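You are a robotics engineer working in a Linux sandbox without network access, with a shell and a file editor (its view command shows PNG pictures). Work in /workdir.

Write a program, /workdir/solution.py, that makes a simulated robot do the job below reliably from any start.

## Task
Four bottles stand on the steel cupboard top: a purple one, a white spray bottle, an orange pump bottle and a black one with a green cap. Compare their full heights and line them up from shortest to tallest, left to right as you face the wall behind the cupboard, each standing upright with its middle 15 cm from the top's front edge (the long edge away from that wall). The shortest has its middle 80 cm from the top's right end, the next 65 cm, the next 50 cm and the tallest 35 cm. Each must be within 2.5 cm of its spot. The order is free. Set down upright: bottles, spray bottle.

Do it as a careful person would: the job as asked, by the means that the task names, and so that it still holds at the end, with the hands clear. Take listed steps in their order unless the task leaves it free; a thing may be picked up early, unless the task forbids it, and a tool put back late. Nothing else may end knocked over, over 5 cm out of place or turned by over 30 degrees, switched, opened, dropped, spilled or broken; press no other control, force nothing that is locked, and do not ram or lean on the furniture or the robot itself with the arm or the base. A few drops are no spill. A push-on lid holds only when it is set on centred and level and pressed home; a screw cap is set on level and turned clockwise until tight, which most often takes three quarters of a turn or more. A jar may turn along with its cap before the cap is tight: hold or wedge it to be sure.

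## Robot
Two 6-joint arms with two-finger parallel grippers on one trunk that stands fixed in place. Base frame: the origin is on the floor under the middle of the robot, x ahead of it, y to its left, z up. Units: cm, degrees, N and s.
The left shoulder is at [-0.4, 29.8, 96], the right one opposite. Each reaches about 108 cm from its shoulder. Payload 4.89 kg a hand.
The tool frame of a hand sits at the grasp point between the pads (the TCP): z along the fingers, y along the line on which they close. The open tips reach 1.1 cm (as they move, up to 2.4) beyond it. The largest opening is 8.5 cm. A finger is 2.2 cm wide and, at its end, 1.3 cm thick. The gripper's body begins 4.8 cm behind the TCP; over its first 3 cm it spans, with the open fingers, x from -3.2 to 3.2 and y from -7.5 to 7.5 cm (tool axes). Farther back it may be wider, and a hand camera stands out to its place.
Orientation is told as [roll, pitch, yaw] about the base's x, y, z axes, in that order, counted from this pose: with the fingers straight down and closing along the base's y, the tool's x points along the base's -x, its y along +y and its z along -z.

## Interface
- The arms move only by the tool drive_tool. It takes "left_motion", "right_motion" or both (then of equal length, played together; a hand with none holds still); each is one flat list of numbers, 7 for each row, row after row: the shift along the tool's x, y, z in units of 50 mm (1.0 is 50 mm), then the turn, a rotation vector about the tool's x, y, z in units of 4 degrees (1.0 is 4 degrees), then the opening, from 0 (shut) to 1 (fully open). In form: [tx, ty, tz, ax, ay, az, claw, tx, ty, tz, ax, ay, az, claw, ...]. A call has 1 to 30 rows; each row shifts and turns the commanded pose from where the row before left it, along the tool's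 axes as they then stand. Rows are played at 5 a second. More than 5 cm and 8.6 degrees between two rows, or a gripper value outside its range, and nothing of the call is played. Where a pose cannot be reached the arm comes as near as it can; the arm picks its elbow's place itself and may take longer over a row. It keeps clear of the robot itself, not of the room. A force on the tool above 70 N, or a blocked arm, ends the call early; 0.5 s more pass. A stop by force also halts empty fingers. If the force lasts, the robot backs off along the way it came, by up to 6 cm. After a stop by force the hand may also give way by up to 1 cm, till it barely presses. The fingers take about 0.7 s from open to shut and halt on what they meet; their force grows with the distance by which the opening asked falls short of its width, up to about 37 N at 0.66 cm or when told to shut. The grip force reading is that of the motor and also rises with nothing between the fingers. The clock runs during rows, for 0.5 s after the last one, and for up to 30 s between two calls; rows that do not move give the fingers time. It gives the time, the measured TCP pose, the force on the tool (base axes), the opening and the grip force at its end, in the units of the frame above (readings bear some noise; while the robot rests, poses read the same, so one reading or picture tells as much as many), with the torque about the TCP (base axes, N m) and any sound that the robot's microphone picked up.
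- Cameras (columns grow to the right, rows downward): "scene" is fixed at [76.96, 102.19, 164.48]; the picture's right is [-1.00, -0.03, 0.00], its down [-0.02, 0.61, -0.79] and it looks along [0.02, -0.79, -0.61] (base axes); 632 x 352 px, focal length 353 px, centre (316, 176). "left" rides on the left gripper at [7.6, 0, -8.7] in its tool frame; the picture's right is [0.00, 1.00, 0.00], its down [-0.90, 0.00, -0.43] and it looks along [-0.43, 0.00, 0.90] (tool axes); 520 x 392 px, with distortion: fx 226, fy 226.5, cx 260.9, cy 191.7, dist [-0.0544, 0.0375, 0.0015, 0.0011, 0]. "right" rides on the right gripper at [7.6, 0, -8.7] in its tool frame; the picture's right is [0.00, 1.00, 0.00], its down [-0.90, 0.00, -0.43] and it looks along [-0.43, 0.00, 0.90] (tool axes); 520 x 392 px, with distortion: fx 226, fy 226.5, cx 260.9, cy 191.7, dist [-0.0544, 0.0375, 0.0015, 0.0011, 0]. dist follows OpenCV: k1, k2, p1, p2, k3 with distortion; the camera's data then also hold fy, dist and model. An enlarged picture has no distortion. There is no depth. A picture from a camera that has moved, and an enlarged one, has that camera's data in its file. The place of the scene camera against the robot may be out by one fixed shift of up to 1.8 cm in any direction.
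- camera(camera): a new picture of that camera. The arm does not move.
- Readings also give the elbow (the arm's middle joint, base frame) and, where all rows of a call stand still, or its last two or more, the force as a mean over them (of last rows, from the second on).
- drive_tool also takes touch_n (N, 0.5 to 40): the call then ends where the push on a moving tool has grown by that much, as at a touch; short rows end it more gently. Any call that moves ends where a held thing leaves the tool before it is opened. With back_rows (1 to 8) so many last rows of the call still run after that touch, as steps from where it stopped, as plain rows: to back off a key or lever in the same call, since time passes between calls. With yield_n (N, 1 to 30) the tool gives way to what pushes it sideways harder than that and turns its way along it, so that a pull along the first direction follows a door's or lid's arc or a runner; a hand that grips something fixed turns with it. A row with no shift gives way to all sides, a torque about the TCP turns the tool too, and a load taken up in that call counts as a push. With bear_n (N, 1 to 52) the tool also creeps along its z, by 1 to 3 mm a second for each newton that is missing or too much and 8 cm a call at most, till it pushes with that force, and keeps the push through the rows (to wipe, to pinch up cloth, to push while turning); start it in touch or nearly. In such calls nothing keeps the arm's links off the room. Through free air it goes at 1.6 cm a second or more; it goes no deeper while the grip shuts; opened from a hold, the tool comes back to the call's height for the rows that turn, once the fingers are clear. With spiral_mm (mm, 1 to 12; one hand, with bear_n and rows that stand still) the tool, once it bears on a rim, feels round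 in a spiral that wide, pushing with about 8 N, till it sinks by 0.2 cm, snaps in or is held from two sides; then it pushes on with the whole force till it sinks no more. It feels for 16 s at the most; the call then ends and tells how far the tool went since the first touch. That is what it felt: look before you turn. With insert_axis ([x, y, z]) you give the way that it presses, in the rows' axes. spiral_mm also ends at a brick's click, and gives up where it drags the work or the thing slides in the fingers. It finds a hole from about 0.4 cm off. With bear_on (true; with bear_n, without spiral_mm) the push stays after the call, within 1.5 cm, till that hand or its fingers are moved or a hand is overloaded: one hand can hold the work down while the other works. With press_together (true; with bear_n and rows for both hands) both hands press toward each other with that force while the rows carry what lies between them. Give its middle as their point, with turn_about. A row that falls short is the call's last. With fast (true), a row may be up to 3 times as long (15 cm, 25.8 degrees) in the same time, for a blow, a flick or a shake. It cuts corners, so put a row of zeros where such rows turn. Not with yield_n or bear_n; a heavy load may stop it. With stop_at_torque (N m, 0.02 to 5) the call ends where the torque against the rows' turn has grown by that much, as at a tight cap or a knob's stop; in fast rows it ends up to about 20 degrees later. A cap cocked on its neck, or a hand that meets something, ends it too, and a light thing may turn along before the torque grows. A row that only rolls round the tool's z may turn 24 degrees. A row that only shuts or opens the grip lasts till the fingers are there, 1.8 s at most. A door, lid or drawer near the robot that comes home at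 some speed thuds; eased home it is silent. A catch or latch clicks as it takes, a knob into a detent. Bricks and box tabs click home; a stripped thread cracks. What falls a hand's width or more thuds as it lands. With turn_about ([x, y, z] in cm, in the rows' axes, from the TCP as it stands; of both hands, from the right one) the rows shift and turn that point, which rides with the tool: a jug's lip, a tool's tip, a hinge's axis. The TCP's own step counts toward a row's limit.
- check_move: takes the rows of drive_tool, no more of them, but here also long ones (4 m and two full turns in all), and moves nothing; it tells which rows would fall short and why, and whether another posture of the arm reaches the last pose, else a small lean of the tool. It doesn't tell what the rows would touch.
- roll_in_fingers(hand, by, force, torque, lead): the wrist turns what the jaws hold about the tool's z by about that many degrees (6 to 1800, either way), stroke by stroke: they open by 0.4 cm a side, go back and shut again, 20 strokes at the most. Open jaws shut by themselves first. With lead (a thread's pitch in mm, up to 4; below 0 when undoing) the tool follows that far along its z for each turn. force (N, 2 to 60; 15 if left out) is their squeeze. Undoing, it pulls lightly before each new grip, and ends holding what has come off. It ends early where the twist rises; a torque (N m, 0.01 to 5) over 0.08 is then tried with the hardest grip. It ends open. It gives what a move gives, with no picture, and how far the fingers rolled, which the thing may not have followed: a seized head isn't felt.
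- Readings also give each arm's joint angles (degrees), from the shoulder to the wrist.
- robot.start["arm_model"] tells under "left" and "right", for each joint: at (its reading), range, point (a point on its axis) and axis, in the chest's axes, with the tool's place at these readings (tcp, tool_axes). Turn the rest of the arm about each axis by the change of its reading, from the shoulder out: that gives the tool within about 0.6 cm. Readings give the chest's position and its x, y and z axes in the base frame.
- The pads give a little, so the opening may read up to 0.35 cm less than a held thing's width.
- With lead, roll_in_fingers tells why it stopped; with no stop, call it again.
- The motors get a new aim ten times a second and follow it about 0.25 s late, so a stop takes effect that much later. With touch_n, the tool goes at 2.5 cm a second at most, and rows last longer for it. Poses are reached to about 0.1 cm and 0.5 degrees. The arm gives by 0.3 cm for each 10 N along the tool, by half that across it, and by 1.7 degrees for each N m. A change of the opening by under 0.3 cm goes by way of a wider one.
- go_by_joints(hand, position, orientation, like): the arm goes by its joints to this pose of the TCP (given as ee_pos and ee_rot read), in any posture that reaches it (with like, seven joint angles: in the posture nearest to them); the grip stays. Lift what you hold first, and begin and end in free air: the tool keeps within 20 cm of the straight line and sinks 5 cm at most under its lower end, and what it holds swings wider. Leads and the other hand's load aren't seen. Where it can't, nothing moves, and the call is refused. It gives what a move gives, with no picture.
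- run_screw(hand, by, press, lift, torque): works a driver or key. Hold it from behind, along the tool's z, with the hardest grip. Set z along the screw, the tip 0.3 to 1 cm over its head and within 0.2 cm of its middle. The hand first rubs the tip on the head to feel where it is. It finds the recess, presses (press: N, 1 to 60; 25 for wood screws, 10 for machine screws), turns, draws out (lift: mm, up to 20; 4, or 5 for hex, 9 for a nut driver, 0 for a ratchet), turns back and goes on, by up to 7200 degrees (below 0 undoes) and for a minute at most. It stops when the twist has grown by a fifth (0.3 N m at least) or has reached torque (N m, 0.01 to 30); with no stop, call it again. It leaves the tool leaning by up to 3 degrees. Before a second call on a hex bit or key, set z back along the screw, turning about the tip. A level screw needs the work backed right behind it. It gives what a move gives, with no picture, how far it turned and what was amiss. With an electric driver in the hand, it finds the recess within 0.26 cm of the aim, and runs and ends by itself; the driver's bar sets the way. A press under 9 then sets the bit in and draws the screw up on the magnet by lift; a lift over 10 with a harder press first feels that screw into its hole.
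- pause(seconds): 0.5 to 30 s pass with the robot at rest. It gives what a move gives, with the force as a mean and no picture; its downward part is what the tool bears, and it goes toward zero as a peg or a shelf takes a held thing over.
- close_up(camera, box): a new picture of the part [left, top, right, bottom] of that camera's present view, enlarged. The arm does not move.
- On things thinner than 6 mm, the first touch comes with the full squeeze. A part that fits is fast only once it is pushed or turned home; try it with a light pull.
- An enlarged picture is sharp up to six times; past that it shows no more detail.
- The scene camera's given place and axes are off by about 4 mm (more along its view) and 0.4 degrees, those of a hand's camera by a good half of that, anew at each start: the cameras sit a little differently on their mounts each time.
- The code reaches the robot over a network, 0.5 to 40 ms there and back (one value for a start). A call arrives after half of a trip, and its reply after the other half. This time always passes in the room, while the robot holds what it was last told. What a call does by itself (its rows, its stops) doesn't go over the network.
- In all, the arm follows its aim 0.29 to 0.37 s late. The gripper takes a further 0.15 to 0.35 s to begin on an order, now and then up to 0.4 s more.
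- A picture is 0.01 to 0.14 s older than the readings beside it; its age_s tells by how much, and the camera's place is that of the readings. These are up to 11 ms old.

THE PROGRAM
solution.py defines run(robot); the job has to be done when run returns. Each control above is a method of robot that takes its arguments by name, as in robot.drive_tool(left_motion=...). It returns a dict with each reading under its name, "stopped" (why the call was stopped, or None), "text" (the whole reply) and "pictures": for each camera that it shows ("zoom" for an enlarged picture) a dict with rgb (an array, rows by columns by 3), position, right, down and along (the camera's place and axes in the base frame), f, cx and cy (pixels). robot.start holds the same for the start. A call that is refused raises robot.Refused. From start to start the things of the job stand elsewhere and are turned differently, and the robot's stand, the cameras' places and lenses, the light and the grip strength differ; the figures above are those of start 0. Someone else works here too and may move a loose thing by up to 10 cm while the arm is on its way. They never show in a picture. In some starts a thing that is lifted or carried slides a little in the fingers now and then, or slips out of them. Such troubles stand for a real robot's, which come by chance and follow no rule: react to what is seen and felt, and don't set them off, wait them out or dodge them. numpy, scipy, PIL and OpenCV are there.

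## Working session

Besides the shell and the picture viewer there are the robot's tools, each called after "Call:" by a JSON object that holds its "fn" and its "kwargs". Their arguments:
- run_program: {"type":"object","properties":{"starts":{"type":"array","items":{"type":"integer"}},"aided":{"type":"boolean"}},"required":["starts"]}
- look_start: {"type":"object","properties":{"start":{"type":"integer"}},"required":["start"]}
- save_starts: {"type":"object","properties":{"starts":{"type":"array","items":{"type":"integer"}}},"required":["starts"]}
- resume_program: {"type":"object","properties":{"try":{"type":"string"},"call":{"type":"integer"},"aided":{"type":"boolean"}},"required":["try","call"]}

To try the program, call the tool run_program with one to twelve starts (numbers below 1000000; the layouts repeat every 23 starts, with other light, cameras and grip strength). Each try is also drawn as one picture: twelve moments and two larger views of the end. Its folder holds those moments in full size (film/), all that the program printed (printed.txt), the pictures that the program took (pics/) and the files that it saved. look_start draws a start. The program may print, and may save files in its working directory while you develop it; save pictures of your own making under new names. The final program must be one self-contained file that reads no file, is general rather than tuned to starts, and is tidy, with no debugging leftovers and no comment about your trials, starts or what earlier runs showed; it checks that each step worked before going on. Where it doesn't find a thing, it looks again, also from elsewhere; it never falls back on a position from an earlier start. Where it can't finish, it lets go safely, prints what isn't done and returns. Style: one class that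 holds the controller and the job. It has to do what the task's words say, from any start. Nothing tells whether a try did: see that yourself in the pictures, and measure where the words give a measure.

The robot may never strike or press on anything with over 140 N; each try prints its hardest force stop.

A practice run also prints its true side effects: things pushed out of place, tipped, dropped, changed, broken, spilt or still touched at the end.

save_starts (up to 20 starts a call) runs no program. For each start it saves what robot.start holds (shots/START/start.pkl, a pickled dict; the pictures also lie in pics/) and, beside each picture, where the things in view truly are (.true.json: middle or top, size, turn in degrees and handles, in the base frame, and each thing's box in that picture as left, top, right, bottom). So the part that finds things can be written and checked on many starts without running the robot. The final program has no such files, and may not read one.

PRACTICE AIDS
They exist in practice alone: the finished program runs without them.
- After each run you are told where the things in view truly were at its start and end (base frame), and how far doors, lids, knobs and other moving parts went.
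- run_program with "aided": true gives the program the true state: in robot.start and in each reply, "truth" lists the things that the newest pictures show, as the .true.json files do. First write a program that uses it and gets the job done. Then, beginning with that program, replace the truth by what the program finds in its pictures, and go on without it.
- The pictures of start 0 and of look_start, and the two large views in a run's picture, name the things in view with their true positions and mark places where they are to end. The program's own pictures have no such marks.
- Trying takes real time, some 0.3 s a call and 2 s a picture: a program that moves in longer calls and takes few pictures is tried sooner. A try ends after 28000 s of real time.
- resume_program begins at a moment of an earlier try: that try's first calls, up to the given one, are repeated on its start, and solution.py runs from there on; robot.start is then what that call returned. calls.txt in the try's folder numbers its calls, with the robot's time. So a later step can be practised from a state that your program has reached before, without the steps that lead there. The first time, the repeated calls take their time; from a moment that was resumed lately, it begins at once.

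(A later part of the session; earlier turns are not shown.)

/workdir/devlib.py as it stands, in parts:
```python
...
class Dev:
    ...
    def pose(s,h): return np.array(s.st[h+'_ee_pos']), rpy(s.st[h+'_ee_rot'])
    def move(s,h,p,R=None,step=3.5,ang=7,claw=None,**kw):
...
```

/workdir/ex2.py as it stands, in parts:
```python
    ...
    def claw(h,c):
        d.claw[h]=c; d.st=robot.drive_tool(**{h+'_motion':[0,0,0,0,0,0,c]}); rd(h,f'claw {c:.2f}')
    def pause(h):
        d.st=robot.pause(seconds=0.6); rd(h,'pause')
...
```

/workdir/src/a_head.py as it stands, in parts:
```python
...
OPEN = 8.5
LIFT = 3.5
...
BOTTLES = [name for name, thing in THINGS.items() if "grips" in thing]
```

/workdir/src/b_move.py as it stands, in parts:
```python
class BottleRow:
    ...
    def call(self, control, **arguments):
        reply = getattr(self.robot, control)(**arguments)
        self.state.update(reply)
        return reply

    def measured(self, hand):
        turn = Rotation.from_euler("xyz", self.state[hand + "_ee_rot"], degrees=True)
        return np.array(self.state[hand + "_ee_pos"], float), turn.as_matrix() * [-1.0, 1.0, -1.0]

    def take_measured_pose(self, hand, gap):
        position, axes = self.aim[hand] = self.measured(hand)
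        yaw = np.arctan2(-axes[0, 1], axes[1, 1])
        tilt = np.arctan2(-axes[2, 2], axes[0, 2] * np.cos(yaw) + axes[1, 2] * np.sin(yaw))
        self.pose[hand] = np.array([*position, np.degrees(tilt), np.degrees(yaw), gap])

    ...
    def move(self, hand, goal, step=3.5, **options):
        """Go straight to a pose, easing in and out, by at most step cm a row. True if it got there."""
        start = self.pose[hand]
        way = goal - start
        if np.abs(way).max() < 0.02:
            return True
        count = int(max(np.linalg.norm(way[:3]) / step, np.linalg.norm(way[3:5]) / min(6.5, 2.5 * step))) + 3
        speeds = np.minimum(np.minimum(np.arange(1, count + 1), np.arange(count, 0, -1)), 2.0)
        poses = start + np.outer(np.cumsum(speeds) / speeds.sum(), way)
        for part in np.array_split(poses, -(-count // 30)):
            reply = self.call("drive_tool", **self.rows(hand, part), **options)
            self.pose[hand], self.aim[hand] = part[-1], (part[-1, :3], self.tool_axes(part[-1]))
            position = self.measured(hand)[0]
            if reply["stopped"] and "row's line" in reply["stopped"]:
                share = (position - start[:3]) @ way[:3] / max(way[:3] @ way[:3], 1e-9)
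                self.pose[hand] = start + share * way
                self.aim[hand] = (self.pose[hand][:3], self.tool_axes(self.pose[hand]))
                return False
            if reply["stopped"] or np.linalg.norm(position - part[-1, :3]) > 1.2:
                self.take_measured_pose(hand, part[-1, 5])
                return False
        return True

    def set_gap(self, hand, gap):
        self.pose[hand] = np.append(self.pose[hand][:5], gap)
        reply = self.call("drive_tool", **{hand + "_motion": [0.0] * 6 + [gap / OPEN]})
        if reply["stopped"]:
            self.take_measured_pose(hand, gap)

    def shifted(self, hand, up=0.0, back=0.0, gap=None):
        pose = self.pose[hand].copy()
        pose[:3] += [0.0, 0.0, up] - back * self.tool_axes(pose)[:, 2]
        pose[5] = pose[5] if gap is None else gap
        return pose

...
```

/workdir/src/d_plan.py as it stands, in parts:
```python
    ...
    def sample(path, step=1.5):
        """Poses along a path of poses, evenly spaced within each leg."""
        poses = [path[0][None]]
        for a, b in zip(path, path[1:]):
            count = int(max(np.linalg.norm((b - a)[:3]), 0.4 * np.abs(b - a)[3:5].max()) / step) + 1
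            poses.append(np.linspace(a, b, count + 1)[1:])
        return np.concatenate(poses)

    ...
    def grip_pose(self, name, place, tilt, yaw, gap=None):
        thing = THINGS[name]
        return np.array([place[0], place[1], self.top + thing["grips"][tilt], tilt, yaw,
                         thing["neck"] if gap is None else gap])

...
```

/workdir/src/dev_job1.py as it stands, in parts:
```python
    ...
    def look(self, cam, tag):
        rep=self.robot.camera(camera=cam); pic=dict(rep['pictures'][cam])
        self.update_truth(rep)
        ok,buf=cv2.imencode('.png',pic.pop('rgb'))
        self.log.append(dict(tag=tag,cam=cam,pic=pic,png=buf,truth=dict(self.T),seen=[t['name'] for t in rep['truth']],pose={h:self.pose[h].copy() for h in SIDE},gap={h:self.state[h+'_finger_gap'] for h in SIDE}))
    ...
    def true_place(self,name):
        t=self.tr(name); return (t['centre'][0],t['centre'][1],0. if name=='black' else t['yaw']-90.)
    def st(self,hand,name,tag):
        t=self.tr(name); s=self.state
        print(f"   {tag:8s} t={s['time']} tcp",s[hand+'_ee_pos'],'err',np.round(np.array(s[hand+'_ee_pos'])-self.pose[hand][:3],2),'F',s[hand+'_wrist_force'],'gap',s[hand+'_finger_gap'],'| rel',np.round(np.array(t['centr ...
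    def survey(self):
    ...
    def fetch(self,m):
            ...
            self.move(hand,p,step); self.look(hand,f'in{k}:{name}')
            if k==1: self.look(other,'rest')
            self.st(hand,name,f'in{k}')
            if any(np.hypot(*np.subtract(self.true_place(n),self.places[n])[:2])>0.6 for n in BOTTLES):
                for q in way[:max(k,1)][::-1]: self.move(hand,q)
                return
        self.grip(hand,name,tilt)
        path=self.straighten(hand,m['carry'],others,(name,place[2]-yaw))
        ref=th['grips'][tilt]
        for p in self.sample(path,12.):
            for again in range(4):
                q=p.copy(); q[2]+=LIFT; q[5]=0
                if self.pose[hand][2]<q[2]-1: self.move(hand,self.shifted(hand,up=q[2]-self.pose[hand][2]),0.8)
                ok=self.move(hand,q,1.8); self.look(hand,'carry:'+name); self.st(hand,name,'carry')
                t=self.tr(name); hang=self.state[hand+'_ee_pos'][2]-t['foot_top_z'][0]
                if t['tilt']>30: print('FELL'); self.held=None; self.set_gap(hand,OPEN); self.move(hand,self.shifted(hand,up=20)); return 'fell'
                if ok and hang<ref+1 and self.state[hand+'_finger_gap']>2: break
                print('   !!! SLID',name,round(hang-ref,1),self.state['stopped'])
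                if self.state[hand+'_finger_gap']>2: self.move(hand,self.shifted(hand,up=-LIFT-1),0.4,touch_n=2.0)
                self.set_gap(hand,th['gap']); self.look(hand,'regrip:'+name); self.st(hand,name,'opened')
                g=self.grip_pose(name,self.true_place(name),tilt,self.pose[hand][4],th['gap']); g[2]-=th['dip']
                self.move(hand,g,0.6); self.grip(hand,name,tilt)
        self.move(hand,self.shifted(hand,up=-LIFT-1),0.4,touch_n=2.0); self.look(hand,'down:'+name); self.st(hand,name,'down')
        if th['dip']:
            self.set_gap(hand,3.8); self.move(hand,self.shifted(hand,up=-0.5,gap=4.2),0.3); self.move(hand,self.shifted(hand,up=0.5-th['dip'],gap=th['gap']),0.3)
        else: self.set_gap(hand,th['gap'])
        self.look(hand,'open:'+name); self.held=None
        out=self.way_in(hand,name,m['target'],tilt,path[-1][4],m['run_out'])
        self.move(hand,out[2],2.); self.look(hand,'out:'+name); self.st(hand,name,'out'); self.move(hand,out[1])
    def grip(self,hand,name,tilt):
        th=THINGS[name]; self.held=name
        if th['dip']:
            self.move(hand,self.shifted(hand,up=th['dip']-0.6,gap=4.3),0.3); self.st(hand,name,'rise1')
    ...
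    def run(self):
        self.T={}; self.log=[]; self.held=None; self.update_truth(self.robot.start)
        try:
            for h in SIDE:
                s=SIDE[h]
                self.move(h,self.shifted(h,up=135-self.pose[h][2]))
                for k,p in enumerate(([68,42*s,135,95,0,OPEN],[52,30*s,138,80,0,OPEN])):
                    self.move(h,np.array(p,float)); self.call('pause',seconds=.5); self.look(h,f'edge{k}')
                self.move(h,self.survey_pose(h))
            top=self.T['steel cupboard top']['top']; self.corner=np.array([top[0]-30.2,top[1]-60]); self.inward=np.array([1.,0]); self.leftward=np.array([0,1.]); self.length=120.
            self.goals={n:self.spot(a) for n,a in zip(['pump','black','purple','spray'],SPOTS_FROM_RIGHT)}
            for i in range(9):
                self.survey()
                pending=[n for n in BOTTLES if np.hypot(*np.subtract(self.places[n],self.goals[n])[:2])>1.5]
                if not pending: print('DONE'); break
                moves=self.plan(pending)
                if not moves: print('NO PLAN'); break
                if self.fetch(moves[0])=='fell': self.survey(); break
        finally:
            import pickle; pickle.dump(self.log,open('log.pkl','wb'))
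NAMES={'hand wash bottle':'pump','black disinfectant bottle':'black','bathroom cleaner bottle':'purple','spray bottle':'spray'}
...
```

View /workdir/runs/005_start20/film.png

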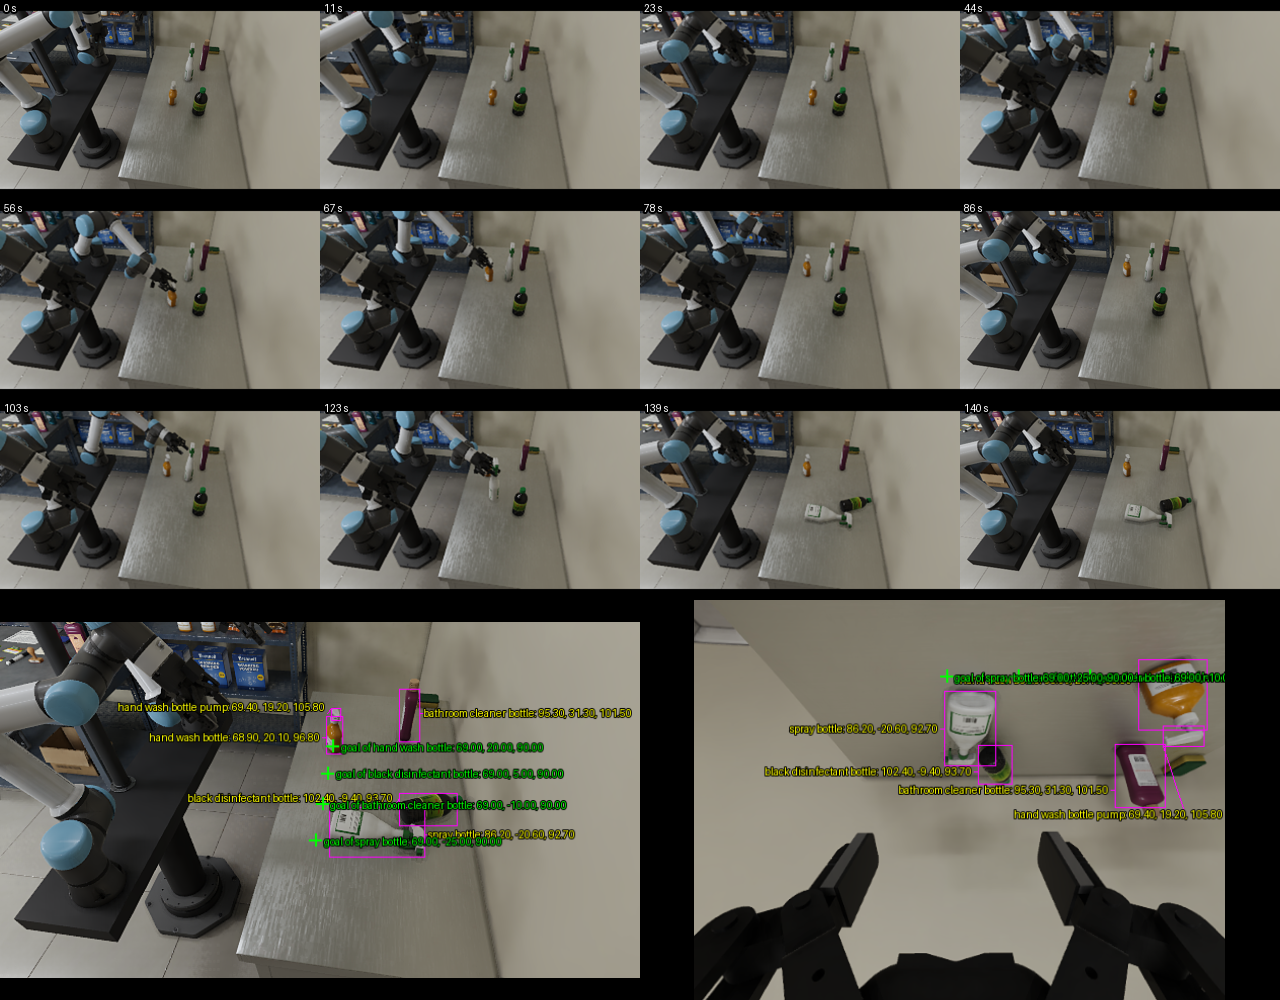

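```bash
cd /workdir; grep -A18 'MOVE purple' runs/005_start1/printed.txt | cut -c1-200; grep -A5 'MOVE black' runs/005_start1/printed.txt | cut -c1-200; cat > lg.py <<'E'
import pickle,cv2,numpy as np
def load(run):
    L=pickle.load(open(f'runs/{run}/log.pkl','rb'))
    for e in L: e['pic']['rgb']=cv2.imdecode(e['png'],1)
    return L
def sheet(ims,cols,fn,scale=1):
    ims=[cv2.resize(i,(int(520*scale),int(392*scale))) for i in ims]
    while len(ims)%cols: ims.append(ims[0]*0)
    cv2.imwrite(fn,np.vstack([np.hstack(ims[i:i+cols]) for i in range(0,len(ims),cols)]))
def up(e):
    im=e['pic']['rgb'][:,:,::-1]
    im=(im if e['cam']=='scene' else im[::-1,::-1]).copy()
    cv2.putText(im,e['tag']+' '+e['cam'],(5,20),0,.6,(0,255,255),1); return im
E
python3 - <<'E'
from lg import *
L=load('005_start20'); print([(i,e['tag']) for i,e in enumerate(L)])
sheet([up(L[i]) for i in (0,1,2,3,4,5,13,14,15,16,-5,-4)],4,'v/a.png',.9)
E
tail -22 runs/005_start20/calls.txt
```

```text
MOVE purple left 32 -10.0 22.0 [69. -5.  0.]
   in0      t=143.4 tcp [91.21, 29.21, 130.1] err [ 0.08 -0.13  0.11] F [-0.3, -0.3, -0.1] gap 7.59 | rel [18.3 -3.1] foot 90.0 hang 40.1 tilt 0 yaw 90.0 
   in1      t=145.1 tcp [91.16, 29.23, 123.3] err [ 0.03 -0.11  0.15] F [0.9, 0.5, -0.3] gap 7.59 | rel [18.3 -3.1] foot 90.0 hang 33.3 tilt 0 yaw 90.0 
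   in2      t=147.5 tcp [103.47, 27.16, 115.29] err [-0.18  0.03  0.09] F [-0.3, -0.4, 0.0] gap 7.59 | rel [ 6.  -1.1] foot 90.0 hang 25.3 tilt 0 yaw 90.0 
   in3      t=149.8 tcp [109.47, 26.09, 111.55] err [-0.03 -0.01  0.06] F [-0.5, -0.3, 0.1] gap 7.59 | rel [0. 0.] foot 90.0 hang 21.5 tilt 0 yaw 90.0 
   shut     t=151.7 tcp [109.47, 26.1, 111.55] err [-0.03  0.    0.06] F [-0.4, -1.0, -0.5] gap 3.47 | rel [0. 0.] foot 90.0 hang 21.5 tilt 0 yaw 90.0 
   carry    t=154.1 tcp [109.6, 26.14, 115.04] err [0.1  0.04 0.05] F [0.2, 1.0, -5.8] gap 3.47 | rel [-0.1  0.3] foot 91.0 hang 24.0 tilt 1 yaw 91.0 
   !!! SLID purple 2.5 None
   opened   t=157.4 tcp [109.51, 26.09, 114.01] err [ 0.01 -0.01  0.05] F [0.4, -0.2, -0.6] gap 7.56 | rel [-0.   0.5] foot 90.0 hang 24.0 tilt 0 yaw 91.0 
   shut     t=161.3 tcp [109.44, 26.57, 111.62] err [-0.06 -0.03  0.13] F [-1.5, 0.5, -0.9] gap 3.44 | rel [0.1 0. ] foot 90.0 hang 21.6 tilt 0 yaw 91.0 
   carry    t=164.8 tcp [109.48, 26.1, 114.97] err [-0.02  0.   -0.02] F [0.5, 0.0, -5.8] gap 3.44 | rel [0. 0.] foot 93.3 hang 21.7 tilt 0 yaw 91.0 
   carry    t=167.1 tcp [103.46, 18.64, 115.02] err [-0.04  0.04  0.03] F [-0.6, 0.8, -5.4] gap 3.44 | rel [-0.1  0.1] foot 93.4 hang 21.6 tilt 0 yaw 91.0 
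   carry    t=169.4 tcp [97.49, 11.21, 115.1] err [-0.01  0.11  0.11] F [0.9, -0.2, -5.0] gap 3.44 | rel [ 0. -0.] foot 93.5 hang 21.6 tilt 0 yaw 91.0 
   carry    t=171.9 tcp [88.14, 5.81, 115.03] err [0.14 0.08 0.04] F [-0.1, -0.3, -6.8] gap 3.44 | rel [-0. -0.] foot 93.4 hang 21.6 tilt 0 yaw 91.0 
   carry    t=174.4 tcp [78.62, 0.25, 115.04] err [ 0.12 -0.12  0.05] F [1.0, 0.2, -6.0] gap 3.44 | rel [-0.  0.] foot 93.4 hang 21.6 tilt 0 yaw 91.0 
   carry    t=177.0 tcp [68.93, -5.07, 115.01] err [-0.07 -0.07  0.02] F [0.3, 0.5, -5.0] gap 3.44 | rel [-0. -0.] foot 93.3 hang 21.7 tilt 0 yaw 91.0 
   down     t=180.2 tcp [69.06, -5.16, 111.64] err [ 0.06 -0.16  0.  ] F [0.1, -1.0, -4.0] gap 3.44 | rel [-0.1  0.1] foot 90.0 hang 21.6 tilt 0 yaw 91.0 stopped in row 13 (left hand): the force on th
   out      t=184.9 tcp [50.66, -1.77, 123.23] err [ 0.03 -0.01  0.08] F [-0.5, 0.6, 0.3] gap 7.54 | rel [18.3 -3.3] foot 90.0 hang 33.2 tilt 0 yaw 91.0 
MOVE black right 58 0.0 22.0 [69. 10.  0.]
MOVE black right 58 0.0 22.0 [69. 10.  0.]
   in0      t=202.0 tcp [76.33, -32.36, 129.83] err [ 0.99  0.14 -0.16] F [0.4, 0.3, 0.7] gap 7.53 | rel [10.7 -0.1] foot 90.0 hang 39.8 tilt 0 yaw 51.0 
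   in1      t=203.3 tcp [76.19, -32.46, 127.51] err [ 0.85  0.04 -0.04] F [-0.2, 0.5, 0.3] gap 7.53 | rel [10.8 -0. ] foot 90.0 hang 37.5 tilt 0 yaw 51.0 
   in2      t=205.7 tcp [84.02, -32.45, 114.67] err [ 0.73  0.05 -0.16] F [-0.5, -0.1, 0.0] gap 7.53 | rel [ 3. -0.] foot 90.0 hang 24.7 tilt 0 yaw 51.0 
   in3      t=208.0 tcp [87.8, -32.58, 108.91] err [ 0.8  -0.08  0.02] F [-0.2, 0.5, 0.3] gap 7.53 | rel [-0.8  0.1] foot 90.0 hang 18.9 tilt 0 yaw 51.0 
   shut     t=209.7 tcp [87.8, -32.56, 108.93] err [ 0.8  -0.06  0.04] F [0.0, 1.1, 0.2] gap 3.06 | rel [-0.8  0.1] foot 90.0 hang 18.9 tilt 0 yaw 52.0 
[(0, 'edge0'), (1, 'edge1'), (2, 'edge0'), (3, 'edge1'), (4, 'survey'), (5, 'survey'), (6, 'survey'), (7, 'in0:pump'), (8, 'in1:pump'), (9, 'rest'), (10, 'in2:pump'), (11, 'in3:pump'), (12, 'shut:pump'), (13, 'carry:pump'), (14, 'regrip:pump'), (15, 'shut:pump'), (16, 'carry:pump'), (17, 'carry:pump'), (18, 'carry:pump'), (19, 'carry:pump'), (20, 'down:pump'), (21, 'open:pump'), (22, 'out:pump'), (23, 'survey'), (24, 'survey'), (25, 'survey'), (26, 'in0:spray'), (27, 'in1:spray'), (28, 'rest'), (29, 'in2:spray'), (30, 'in3:spray'), (31, 'shut:spray'), (32, 'carry:spray'), (33, 'carry:spray'), (34, 'carry:spray'), (35, 'carry:spray'), (36, 'carry:spray'), (37, 'carry:spray'), (38, 'carry:spray'), (39, 'carry:spray'), (40, 'survey'), (41, 'survey'), (42, 'survey')]
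79 115.3 s drive_tool
80 115.3 s camera
81 117.2 s drive_tool
82 117.2 s camera
83 118.9 s drive_tool
84 119.0 s camera
85 121.0 s drive_tool
86 121.1 s camera
87 123.2 s drive_tool
88 123.2 s camera
89 125.5 s drive_tool
90 125.5 s camera
91 127.8 s drive_tool
92 127.8 s camera
93 129.7 s drive_tool
94 132.0 s drive_tool
95 136.1 s drive_tool
96 138.9 s drive_tool
97 140.0 s pause
98 140.0 s camera
99 140.1 s camera
100 140.1 s camera
```

View /workdir/v/a.png

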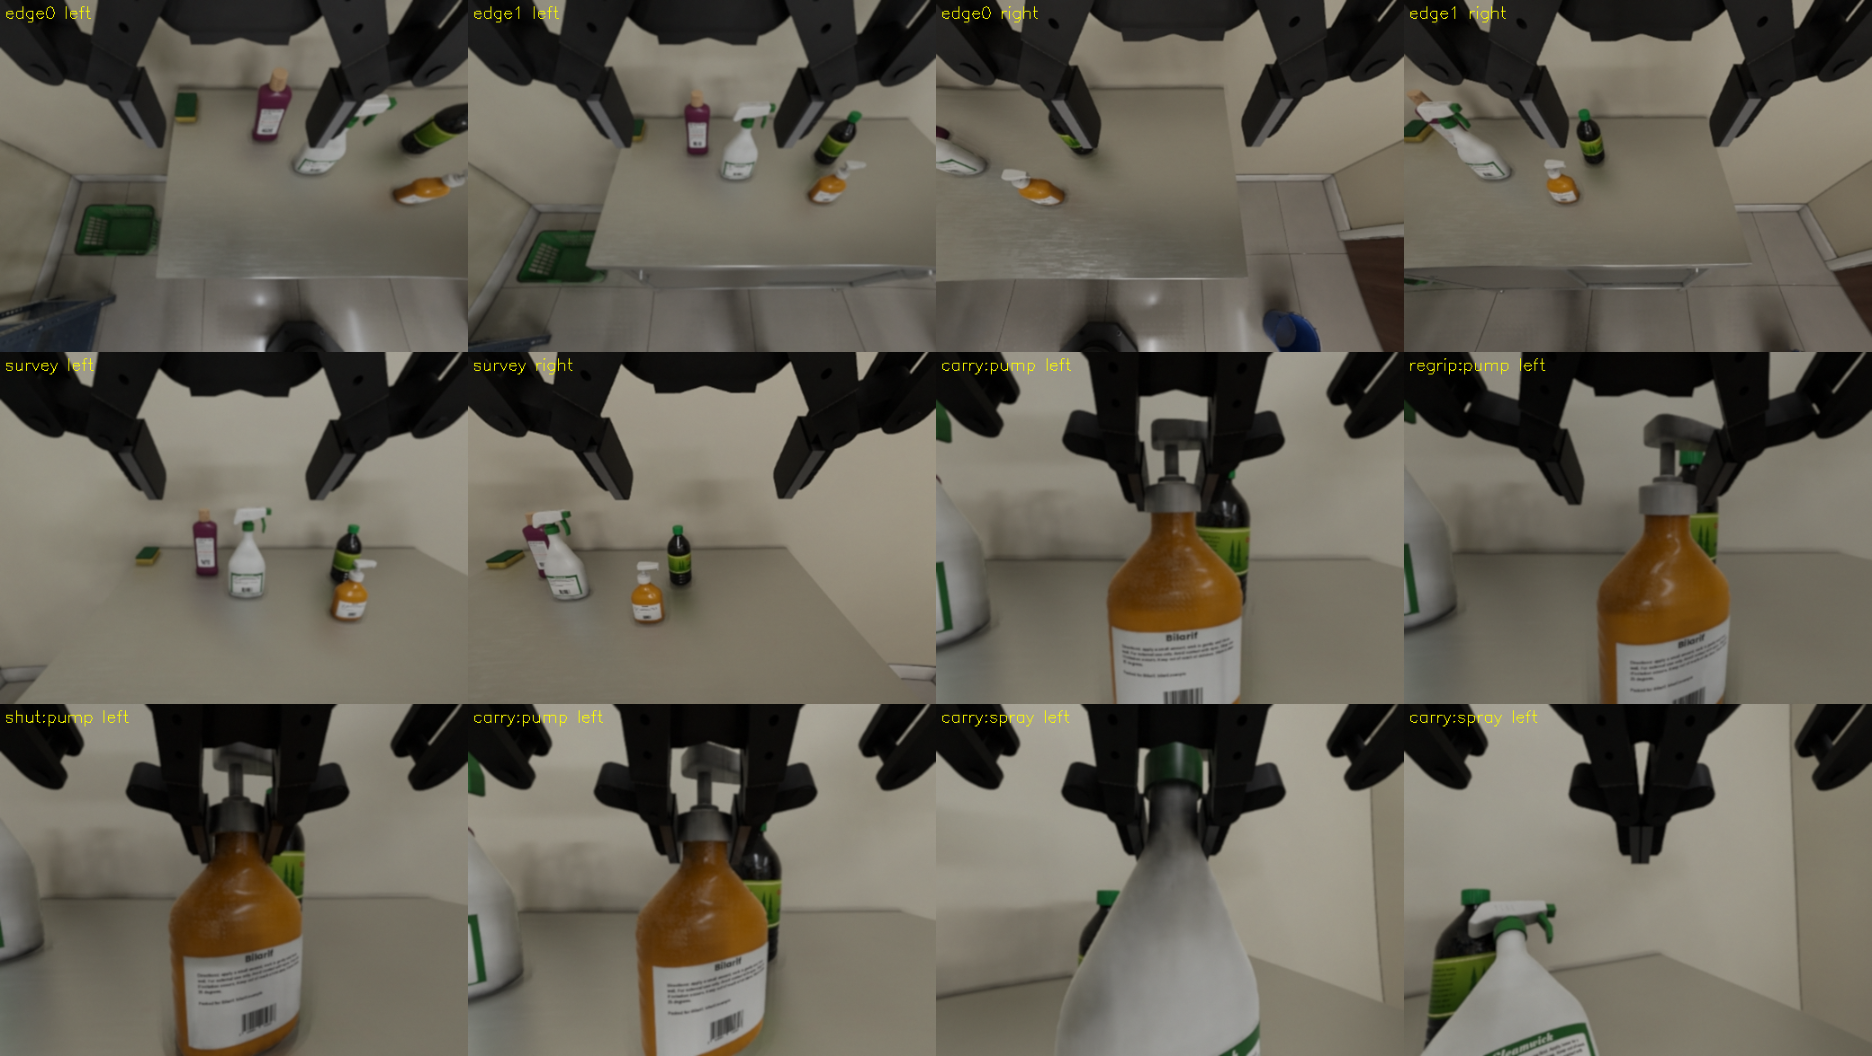

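```bash
cd /workdir; cat > ex3.py <<'E'
def run(robot):
    d=Dev(robot); d.claw['left']=0.
    print(robot.start.keys())
    def tr(rep):
        for t in rep.get('truth',[]):
            if t['name']=='spray bottle': return (t['centre'],t['tilt'],t['yaw'],t['foot_top_z'])
    for i in range(8):
        rep=robot.pause(seconds=0.5); print(rep['time'],rep['left_ee_pos'],rep['left_finger_gap'],rep['left_wrist_force'],tr(rep))
    d.st=rep
    for i in range(1,7):
        rep=d.move('left',np.array([72.55,-15.5,112.6])+i/6*np.array([-3.55,-9.5,0]),step=1.8); print(rep['left_grasp_force'],tr(rep))
        if rep['left_finger_gap']<2.9 or rep['stopped']: break
    for i in range(6):
        rep=robot.camera(camera='left'); print(rep['taken'],tr(rep)); time.sleep(.05)
E
cat devlib.py ex3.py > solution.py
```

```text
(no output)
```

Call:
{"fn": "resume_program", "kwargs": {"try": "005_start20", "call": 89, "aided": true}}

```text
start 20: the program ran to its end; ended at 140 s after 20 calls; force stops 0; side effects: spray is still touched; picture: runs/006_start20/film.png
truly, at the start (base frame, cm): hand wash bottle middle [75.7, -8.0, 96.8], turned 90.0 degrees; steel cupboard top top [84.2, 0.0, 90.0], turned -90.0 degrees; black disinfectant bottle middle [92.0, -14.9, 99.5], turned -15.0 degrees; bathroom cleaner bottle middle [95.3, 31.3, 101.5], turned 90.0 degrees; spray bottle middle [85.1, 18.0, 103.5], turned 90.0 degrees; spray bottle trigger middle [85.1, 14.4, 112.5], turned to -0.0 degrees (shut 0.0, open 20.0); hand wash bottle pump middle [75.7, -9.0, 105.8], slid to -0.0 (shut 0.0, open 1.3)
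truly, at the end (base frame, cm): hand wash bottle middle [69.1, 19.9, 96.8], turned 114.0 degrees; steel cupboard top top [84.2, 0.0, 90.0], turned -90.0 degrees; black disinfectant bottle middle [92.0, -14.9, 99.5], turned -15.0 degrees; bathroom cleaner bottle middle [95.3, 31.3, 101.5], turned 90.0 degrees; spray bottle middle [69.6, -24.6, 104.0], turned 86.0 degrees; spray bottle trigger middle [70.9, -29.9, 112.0], turned to -0.0 degrees (shut 0.0, open 20.0); bottle cap middle [92.0, -14.9, 108.4], turned -15.0 degrees; hand wash bottle pump middle [69.5, 19.0, 105.8], slid to -0.0 (shut 0.0, open 1.3)
truly, parts that move: spray bottle trigger turns from 0 (shut) to 20 (open) degrees: -0 at the start, -0 to -0 on the way, -0 at the end; hand wash bottle pump slides from 0 (shut) to 13 (open) mm: -0 at the start, -0 to -0 on the way, -0 at the end
t position', 'chest axes', 'truth', 'pictures', 'arm_model'])
126.4 [72.65, -15.42, 112.22] 3.09 [-0.5, -0.5, -7.2] ([72.6, -15.5, 106.9], 1, 95.0, [93.3, 120.5])
127.4 [72.65, -15.43, 112.21] 3.09 [0.6, -0.1, -8.3] ([72.6, -15.5, 106.9], 1, 95.0, [93.3, 120.5])
128.4 [72.65, -15.42, 112.21] 3.09 [-0.4, 0.0, -8.1] ([72.6, -15.5, 106.9], 1, 95.0, [93.3, 120.5])
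129.5 [72.65, -15.43, 112.21] 3.09 [-0.1, 0.3, -8.0] ([72.6, -15.5, 106.9], 1, 95.0, [93.3, 120.5])
130.5 [72.65, -15.42, 112.21] 3.09 [-0.6, 1.1, -7.6] ([72.6, -15.5, 106.9], 1, 95.0, [93.3, 120.5])
131.5 [72.65, -15.43, 112.21] 3.09 [0.3, -0.3, -7.3] ([72.6, -15.5, 106.9], 1, 95.0, [93.3, 120.5])
132.6 [72.65, -15.42, 112.21] 3.09 [0.5, -0.3, -7.7] ([72.6, -15.5, 106.9], 1, 95.0, [93.3, 120.5])
133.6 [72.65, -15.43, 112.21] 3.09 [0.2, 0.5, -7.5] ([72.6, -15.5, 106.9], 1, 95.0, [93.3, 120.5])
left -> [ 71.96 -17.08 112.6 ] got [71.98, -17.17, 112.63] [-0.4, -67.6, -24.4] [36.0, 38.9, 0.0, 75.8, 182.0, 100.3, 4.5] F [-0.1, 0.1, -7.9] gap 3.09 pics [] t 134.7 1.27
43.8 ([71.9, -17.3, 107.3], 1, 95.0, [93.7, 120.9])
left -> [ 71.37 -18.67 112.6 ] got [71.4, -18.65, 112.68] [-0.4, -67.6, -24.4] [37.3, 39.8, 0.0, 74.2, 181.2, 101.5, 5.0] F [-0.1, -0.1, -8.0] gap 3.09 pics [] t 135.5 1.32
43.5 ([71.3, -18.8, 107.4], 1, 95.0, [93.8, 121.0])
left -> [ 70.77 -20.25 112.6 ] got [70.81, -20.25, 112.5] [-0.5, -67.6, -24.4] [38.7, 41.0, 0.0, 72.4, 180.4, 102.8, 5.6] F [1.0, -0.9, -9.3] gap 3.09 pics [] t 136.4 1.11
44.3 ([70.7, -20.4, 107.2], 1, 95.0, [93.6, 120.8])
left -> [ 70.18 -21.83 112.6 ] got [70.05, -21.85, 112.59] [-0.7, -67.8, -24.1] [40.2, 41.9, 0.0, 70.7, 179.7, 104.1, 6.2] F [0.1, 0.3, -7.9] gap 3.39 pics [] t 137.3 1.03
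11.6 ([70.7, -21.4, 104.0], 15, 86.0, [89.4, 118.6])
left -> [ 69.59 -23.42 112.6 ] got [69.63, -23.41, 112.64] [-0.8, -67.8, -24.1] [41.4, 43.2, 0.0, 68.3, 178.5, 105.1, 6.7] F [1.0, 0.0, -8.6] gap 3.39 pics [] t 138.1 1.07
43.6 ([70.3, -23.0, 104.0], 15, 86.0, [89.4, 118.6])
left -> [ 69.  -25.  112.6] got [69.0, -24.97, 112.6] [-0.9, -67.8, -24.1] [42.6, 44.4, 0.0, 66.3, 177.5, 106.3, 7.2] F [0.3, 0.2, -8.6] gap 3.39 pics [] t 139.0 1.04
43.7 ([69.6, -24.6, 104.0], 15, 86.0, [89.4, 118.6])
 ([69.6, -24.6, 104.0], 15, 86.0, [89.4, 118.6])
 ([69.6, -24.6, 104.0], 15, 86.0, [89.4, 118.6])
 ([69.6, -24.6, 104.0], 15, 86.0, [89.4, 118.6])
 ([69.6, -24.6, 104.0], 15, 86.0, [89.4, 118.6])
 ([69.6, -24.6, 104.0], 15, 86.0, [89.4, 118.6])
 ([69.6, -24.6, 104.0], 15, 86.0, [89.4, 118.6])
```

```bash
cd /workdir; cat > ex3.py <<'E'
def run(robot):
    d=Dev(robot); d.claw['left']=0.
    def tr(rep):
        for t in rep.get('truth',[]):
            if t['name']=='spray bottle': return (t['centre'],t['tilt'],t['yaw'],t['foot_top_z'])
    rep=d.move('left',np.array([72.55,-15.5,111.0]),step=.5); print(rep['left_grasp_force'],tr(rep))
    rep=d.move('left',np.array([69,-25,111.0]),step=1.8,touch_n=2.0); print(rep['left_grasp_force'],rep['left_torque'],tr(rep))
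    for i in range(3):
        rep=robot.pause(seconds=0.5); print(rep['time'],rep['left_ee_pos'],rep['left_finger_gap'],rep['left_grasp_force'],rep['left_wrist_force'],rep['left_torque'],tr(rep))
    robot.camera(camera='left')
    d.st=rep
    rep=d.move('left',np.array(rep['left_ee_pos'])+[0,0,1.5],step=.5); print(rep['left_grasp_force'],tr(rep))
    for i in range(3):
        rep=robot.pause(seconds=1); print(rep['time'],rep['left_ee_pos'],rep['left_finger_gap'],rep['left_grasp_force'],rep['left_wrist_force'],rep['left_torque'],tr(rep))
    robot.camera(camera='left')
E
cat devlib.py ex3.py > solution.py
```

```text
(no output)
```

Call:
{"fn": "resume_program", "kwargs": {"try": "005_start20", "call": 89, "aided": true}}

```text
start 20: the program ran to its end; ended at 140 s after 11 calls; force stops 0; side effects: spray is still touched; picture: runs/007_start20/film.png
truly, at the start (base frame, cm): hand wash bottle middle [75.7, -8.0, 96.8], turned 90.0 degrees; steel cupboard top top [84.2, 0.0, 90.0], turned -90.0 degrees; black disinfectant bottle middle [92.0, -14.9, 99.5], turned -15.0 degrees; bathroom cleaner bottle middle [95.3, 31.3, 101.5], turned 90.0 degrees; spray bottle middle [85.1, 18.0, 103.5], turned 90.0 degrees; spray bottle trigger middle [85.1, 14.4, 112.5], turned to -0.0 degrees (shut 0.0, open 20.0); hand wash bottle pump middle [75.7, -9.0, 105.8], slid to -0.0 (shut 0.0, open 1.3)
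truly, at the end (base frame, cm): hand wash bottle middle [69.1, 19.9, 96.8], turned 114.0 degrees; steel cupboard top top [84.2, 0.0, 90.0], turned -90.0 degrees; black disinfectant bottle middle [92.0, -14.9, 99.5], turned -15.0 degrees; bathroom cleaner bottle middle [95.3, 31.3, 101.5], turned 90.0 degrees; spray bottle middle [68.9, -25.0, 107.1], turned 95.0 degrees; spray bottle trigger middle [69.2, -28.9, 116.1], turned to -0.0 degrees (shut 0.0, open 20.0); bottle cap middle [92.0, -14.9, 108.4], turned -15.0 degrees; hand wash bottle pump middle [69.5, 19.0, 105.8], slid to -0.0 (shut 0.0, open 1.3)
truly, parts that move: spray bottle trigger turns from 0 (shut) to 20 (open) degrees: -0 at the start, -0 to -0 on the way, -0 at the end; hand wash bottle pump slides from 0 (shut) to 13 (open) mm: -0 at the start, -0 to -0 on the way, -0 at the end
left -> [ 72.55 -15.5  111.  ] got [72.64, -15.55, 111.06] [-0.5, -67.6, -24.4] [34.5, 39.0, 0.0, 78.3, 184.7, 98.9, 3.9] F [0.8, 0.3, -8.1] gap 3.09 pics [] t 126.6 1.91
44.0 ([72.6, -15.7, 105.8], 1, 95.0, [92.1, 119.4])
left -> [ 69. -25. 111.] got [69.03, -24.93, 110.95] [-0.4, -67.6, -24.4] [42.6, 45.2, 0.0, 67.2, 179.0, 106.4, 7.1] F [0.5, -0.1, -7.8] gap 3.09 pics [] t 131.3 6.5
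44.2 [0.02, -0.05, -0.01] ([68.9, -25.1, 105.7], 1, 95.0, [92.0, 119.3])
132.3 [68.99, -24.96, 110.99] 3.09 43.9 [-0.4, 0.0, -8.1] [-0.04, -0.02, -0.01] ([68.9, -25.1, 105.7], 1, 95.0, [92.1, 119.3])
133.4 [68.99, -24.96, 110.98] 3.09 43.9 [-0.1, 0.3, -8.0] [-0.02, -0.06, 0.02] ([68.9, -25.1, 105.7], 1, 95.0, [92.1, 119.3])
134.4 [68.99, -24.96, 110.98] 3.09 43.9 [-0.6, 1.1, -7.6] [-0.01, 0.04, 0.04] ([68.9, -25.1, 105.7], 1, 95.0, [92.1, 119.3])
left -> [ 68.99 -24.96 112.48] got [69.0, -24.93, 112.45] [-0.5, -67.6, -24.4] [42.6, 44.4, 0.0, 66.4, 177.4, 106.4, 7.1] F [0.3, -0.4, -7.7] gap 3.09 pics [] t 135.7 1.57
43.5 ([68.9, -25.0, 107.1], 1, 95.0, [93.5, 120.8])
137.2 [69.0, -24.93, 112.43] 3.09 44.0 [-1.1, -0.3, -7.8] [-0.01, 0.01, 0.0] ([68.9, -25.1, 107.1], 1, 95.0, [93.5, 120.7])
138.8 [69.0, -24.93, 112.43] 3.09 44.5 [0.1, -0.3, -7.8] [-0.01, 0.0, -0.03] ([68.9, -25.1, 107.1], 1, 95.0, [93.5, 120.7])
140.3 [69.0, -24.93, 112.43] 3.09 43.3 [-0.7, 0.2, -7.3] [-0.02, 0.01, -0.01] ([68.9, -25.0, 107.1], 1, 95.0, [93.5, 120.7])
```

```bash
cd /workdir; python3 - <<'E'
s=open('src/b_move.py').read()
s=s.replace('''                self.take_measured_pose(hand, part[-1, 5])
                return False
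        return True
''','''                self.take_measured_pose(hand, part[-1, 5])
                return False
        self.trim_aim(hand)
        return True

    def trim_aim(self, hand):
        """Rows are relative, so keep our copy of the commanded pose from drifting off the readings."""
        (position, axes), (real_position, real_axes) = self.aim[hand], self.measured(hand)
        turn = Rotation.from_matrix(axes.T @ real_axes) ** 0.35
        self.aim[hand] = (position + 0.35 * (real_position - position), axes @ turn.as_matrix())
''')
open('src/b_move.py','w').write(s)
s=open('src/dev_job1.py').read()
a=s.index("        ref=th['grips'][tilt]"); b=s.index("        if th['dip']:\n            self.set_gap(hand,3.8)")
s=s[:a]+'''        ref=th['grips'][tilt]
        legs=list(self.sample(path,14.)); tries=0
        while legs and tries<8:
            q=legs[0].copy(); q[2]+=LIFT; q[5]=0
            if self.pose[hand][2]<q[2]-1:
                ok=self.move(hand,self.shifted(hand,up=q[2]-self.pose[hand][2]),0.8); tag='lift'
            else:
                ok=self.move(hand,q,1.0,touch_n=2.0); tag='carry'
                if ok: legs.pop(0)
            self.look(hand,'carry:'+name); self.st(hand,name,tag)
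            t=self.tr(name); hang=self.state[hand+'_ee_pos'][2]-t['foot_top_z'][0]
            if hang<ref+1 and self.state[hand+'_finger_gap']>2 and t['tilt']<5: continue
            tries+=1
            print('   !!! SLID',name,round(hang-ref,1),'tilt',t['tilt'],self.state['stopped'])
            self.call('pause',seconds=.5); self.look(hand,'slid:'+name); self.look(other,'slid:'+name); self.look('scene','slid:'+name); self.st(hand,name,'slid')
            if self.state[hand+'_finger_gap']>2: self.move(hand,self.shifted(hand,up=-LIFT),0.4,touch_n=2.0); self.st(hand,name,'landed')
            self.set_gap(hand,th['neck']+1.0);  self.call('pause',seconds=.8); self.look(hand,'regrip:'+name); self.st(hand,name,'opened')
            if self.tr(name)['tilt']>30: print('   !!! FELL'); self.held=None; self.set_gap(hand,OPEN); self.move(hand,self.shifted(hand,up=20)); return 'fell'
            if not th['dip'] and name!='pump': self.set_gap(hand,6.)
            g=self.grip_pose(name,self.true_place(name),tilt,self.pose[hand][4],self.pose[hand][5])
            h=g.copy(); h[2]=self.pose[hand][2]; self.move(hand,h,0.6)
            self.move(hand,g,0.5); self.st(hand,name,'lowered'); self.set_gap(hand,0.); self.look(hand,'shut:'+name); self.st(hand,name,'reshut')
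        self.move(hand,self.shifted(hand,up=-LIFT-1),0.4,touch_n=2.0); self.look(hand,'down:'+name); self.st(hand,name,'down')
'''+s[b:]
s=s.replace("'gap',s[hand+'_finger_gap'],","'T',s[hand+'_torque'],'gap',s[hand+'_finger_gap'],s[hand+'_grasp_force'],").replace("s['stopped'] or '')","(s['stopped'] or '')[:75])")
s=s.replace("            import pickle;","            print('SUMMARY',[(n,np.round(np.subtract(self.true_place(n),self.goals[n]),1).tolist(),self.tr(n)['tilt']) for n in BOTTLES]); print(('.'*99+chr(10))*60)\n            import pickle;")
open('src/dev_job1.py','w').write(s)
E
cat src/a_head.py src/b_move.py src/c_arm.py src/d_plan.py src/dev_job1.py > solution.py; python3 -c "import solution"; sed -i "s/print(('.'\*99+chr(10))\*60)/print((' '*99+chr(10))*40)/" src/dev_job1.py solution.py
```

```text
(no output)
```

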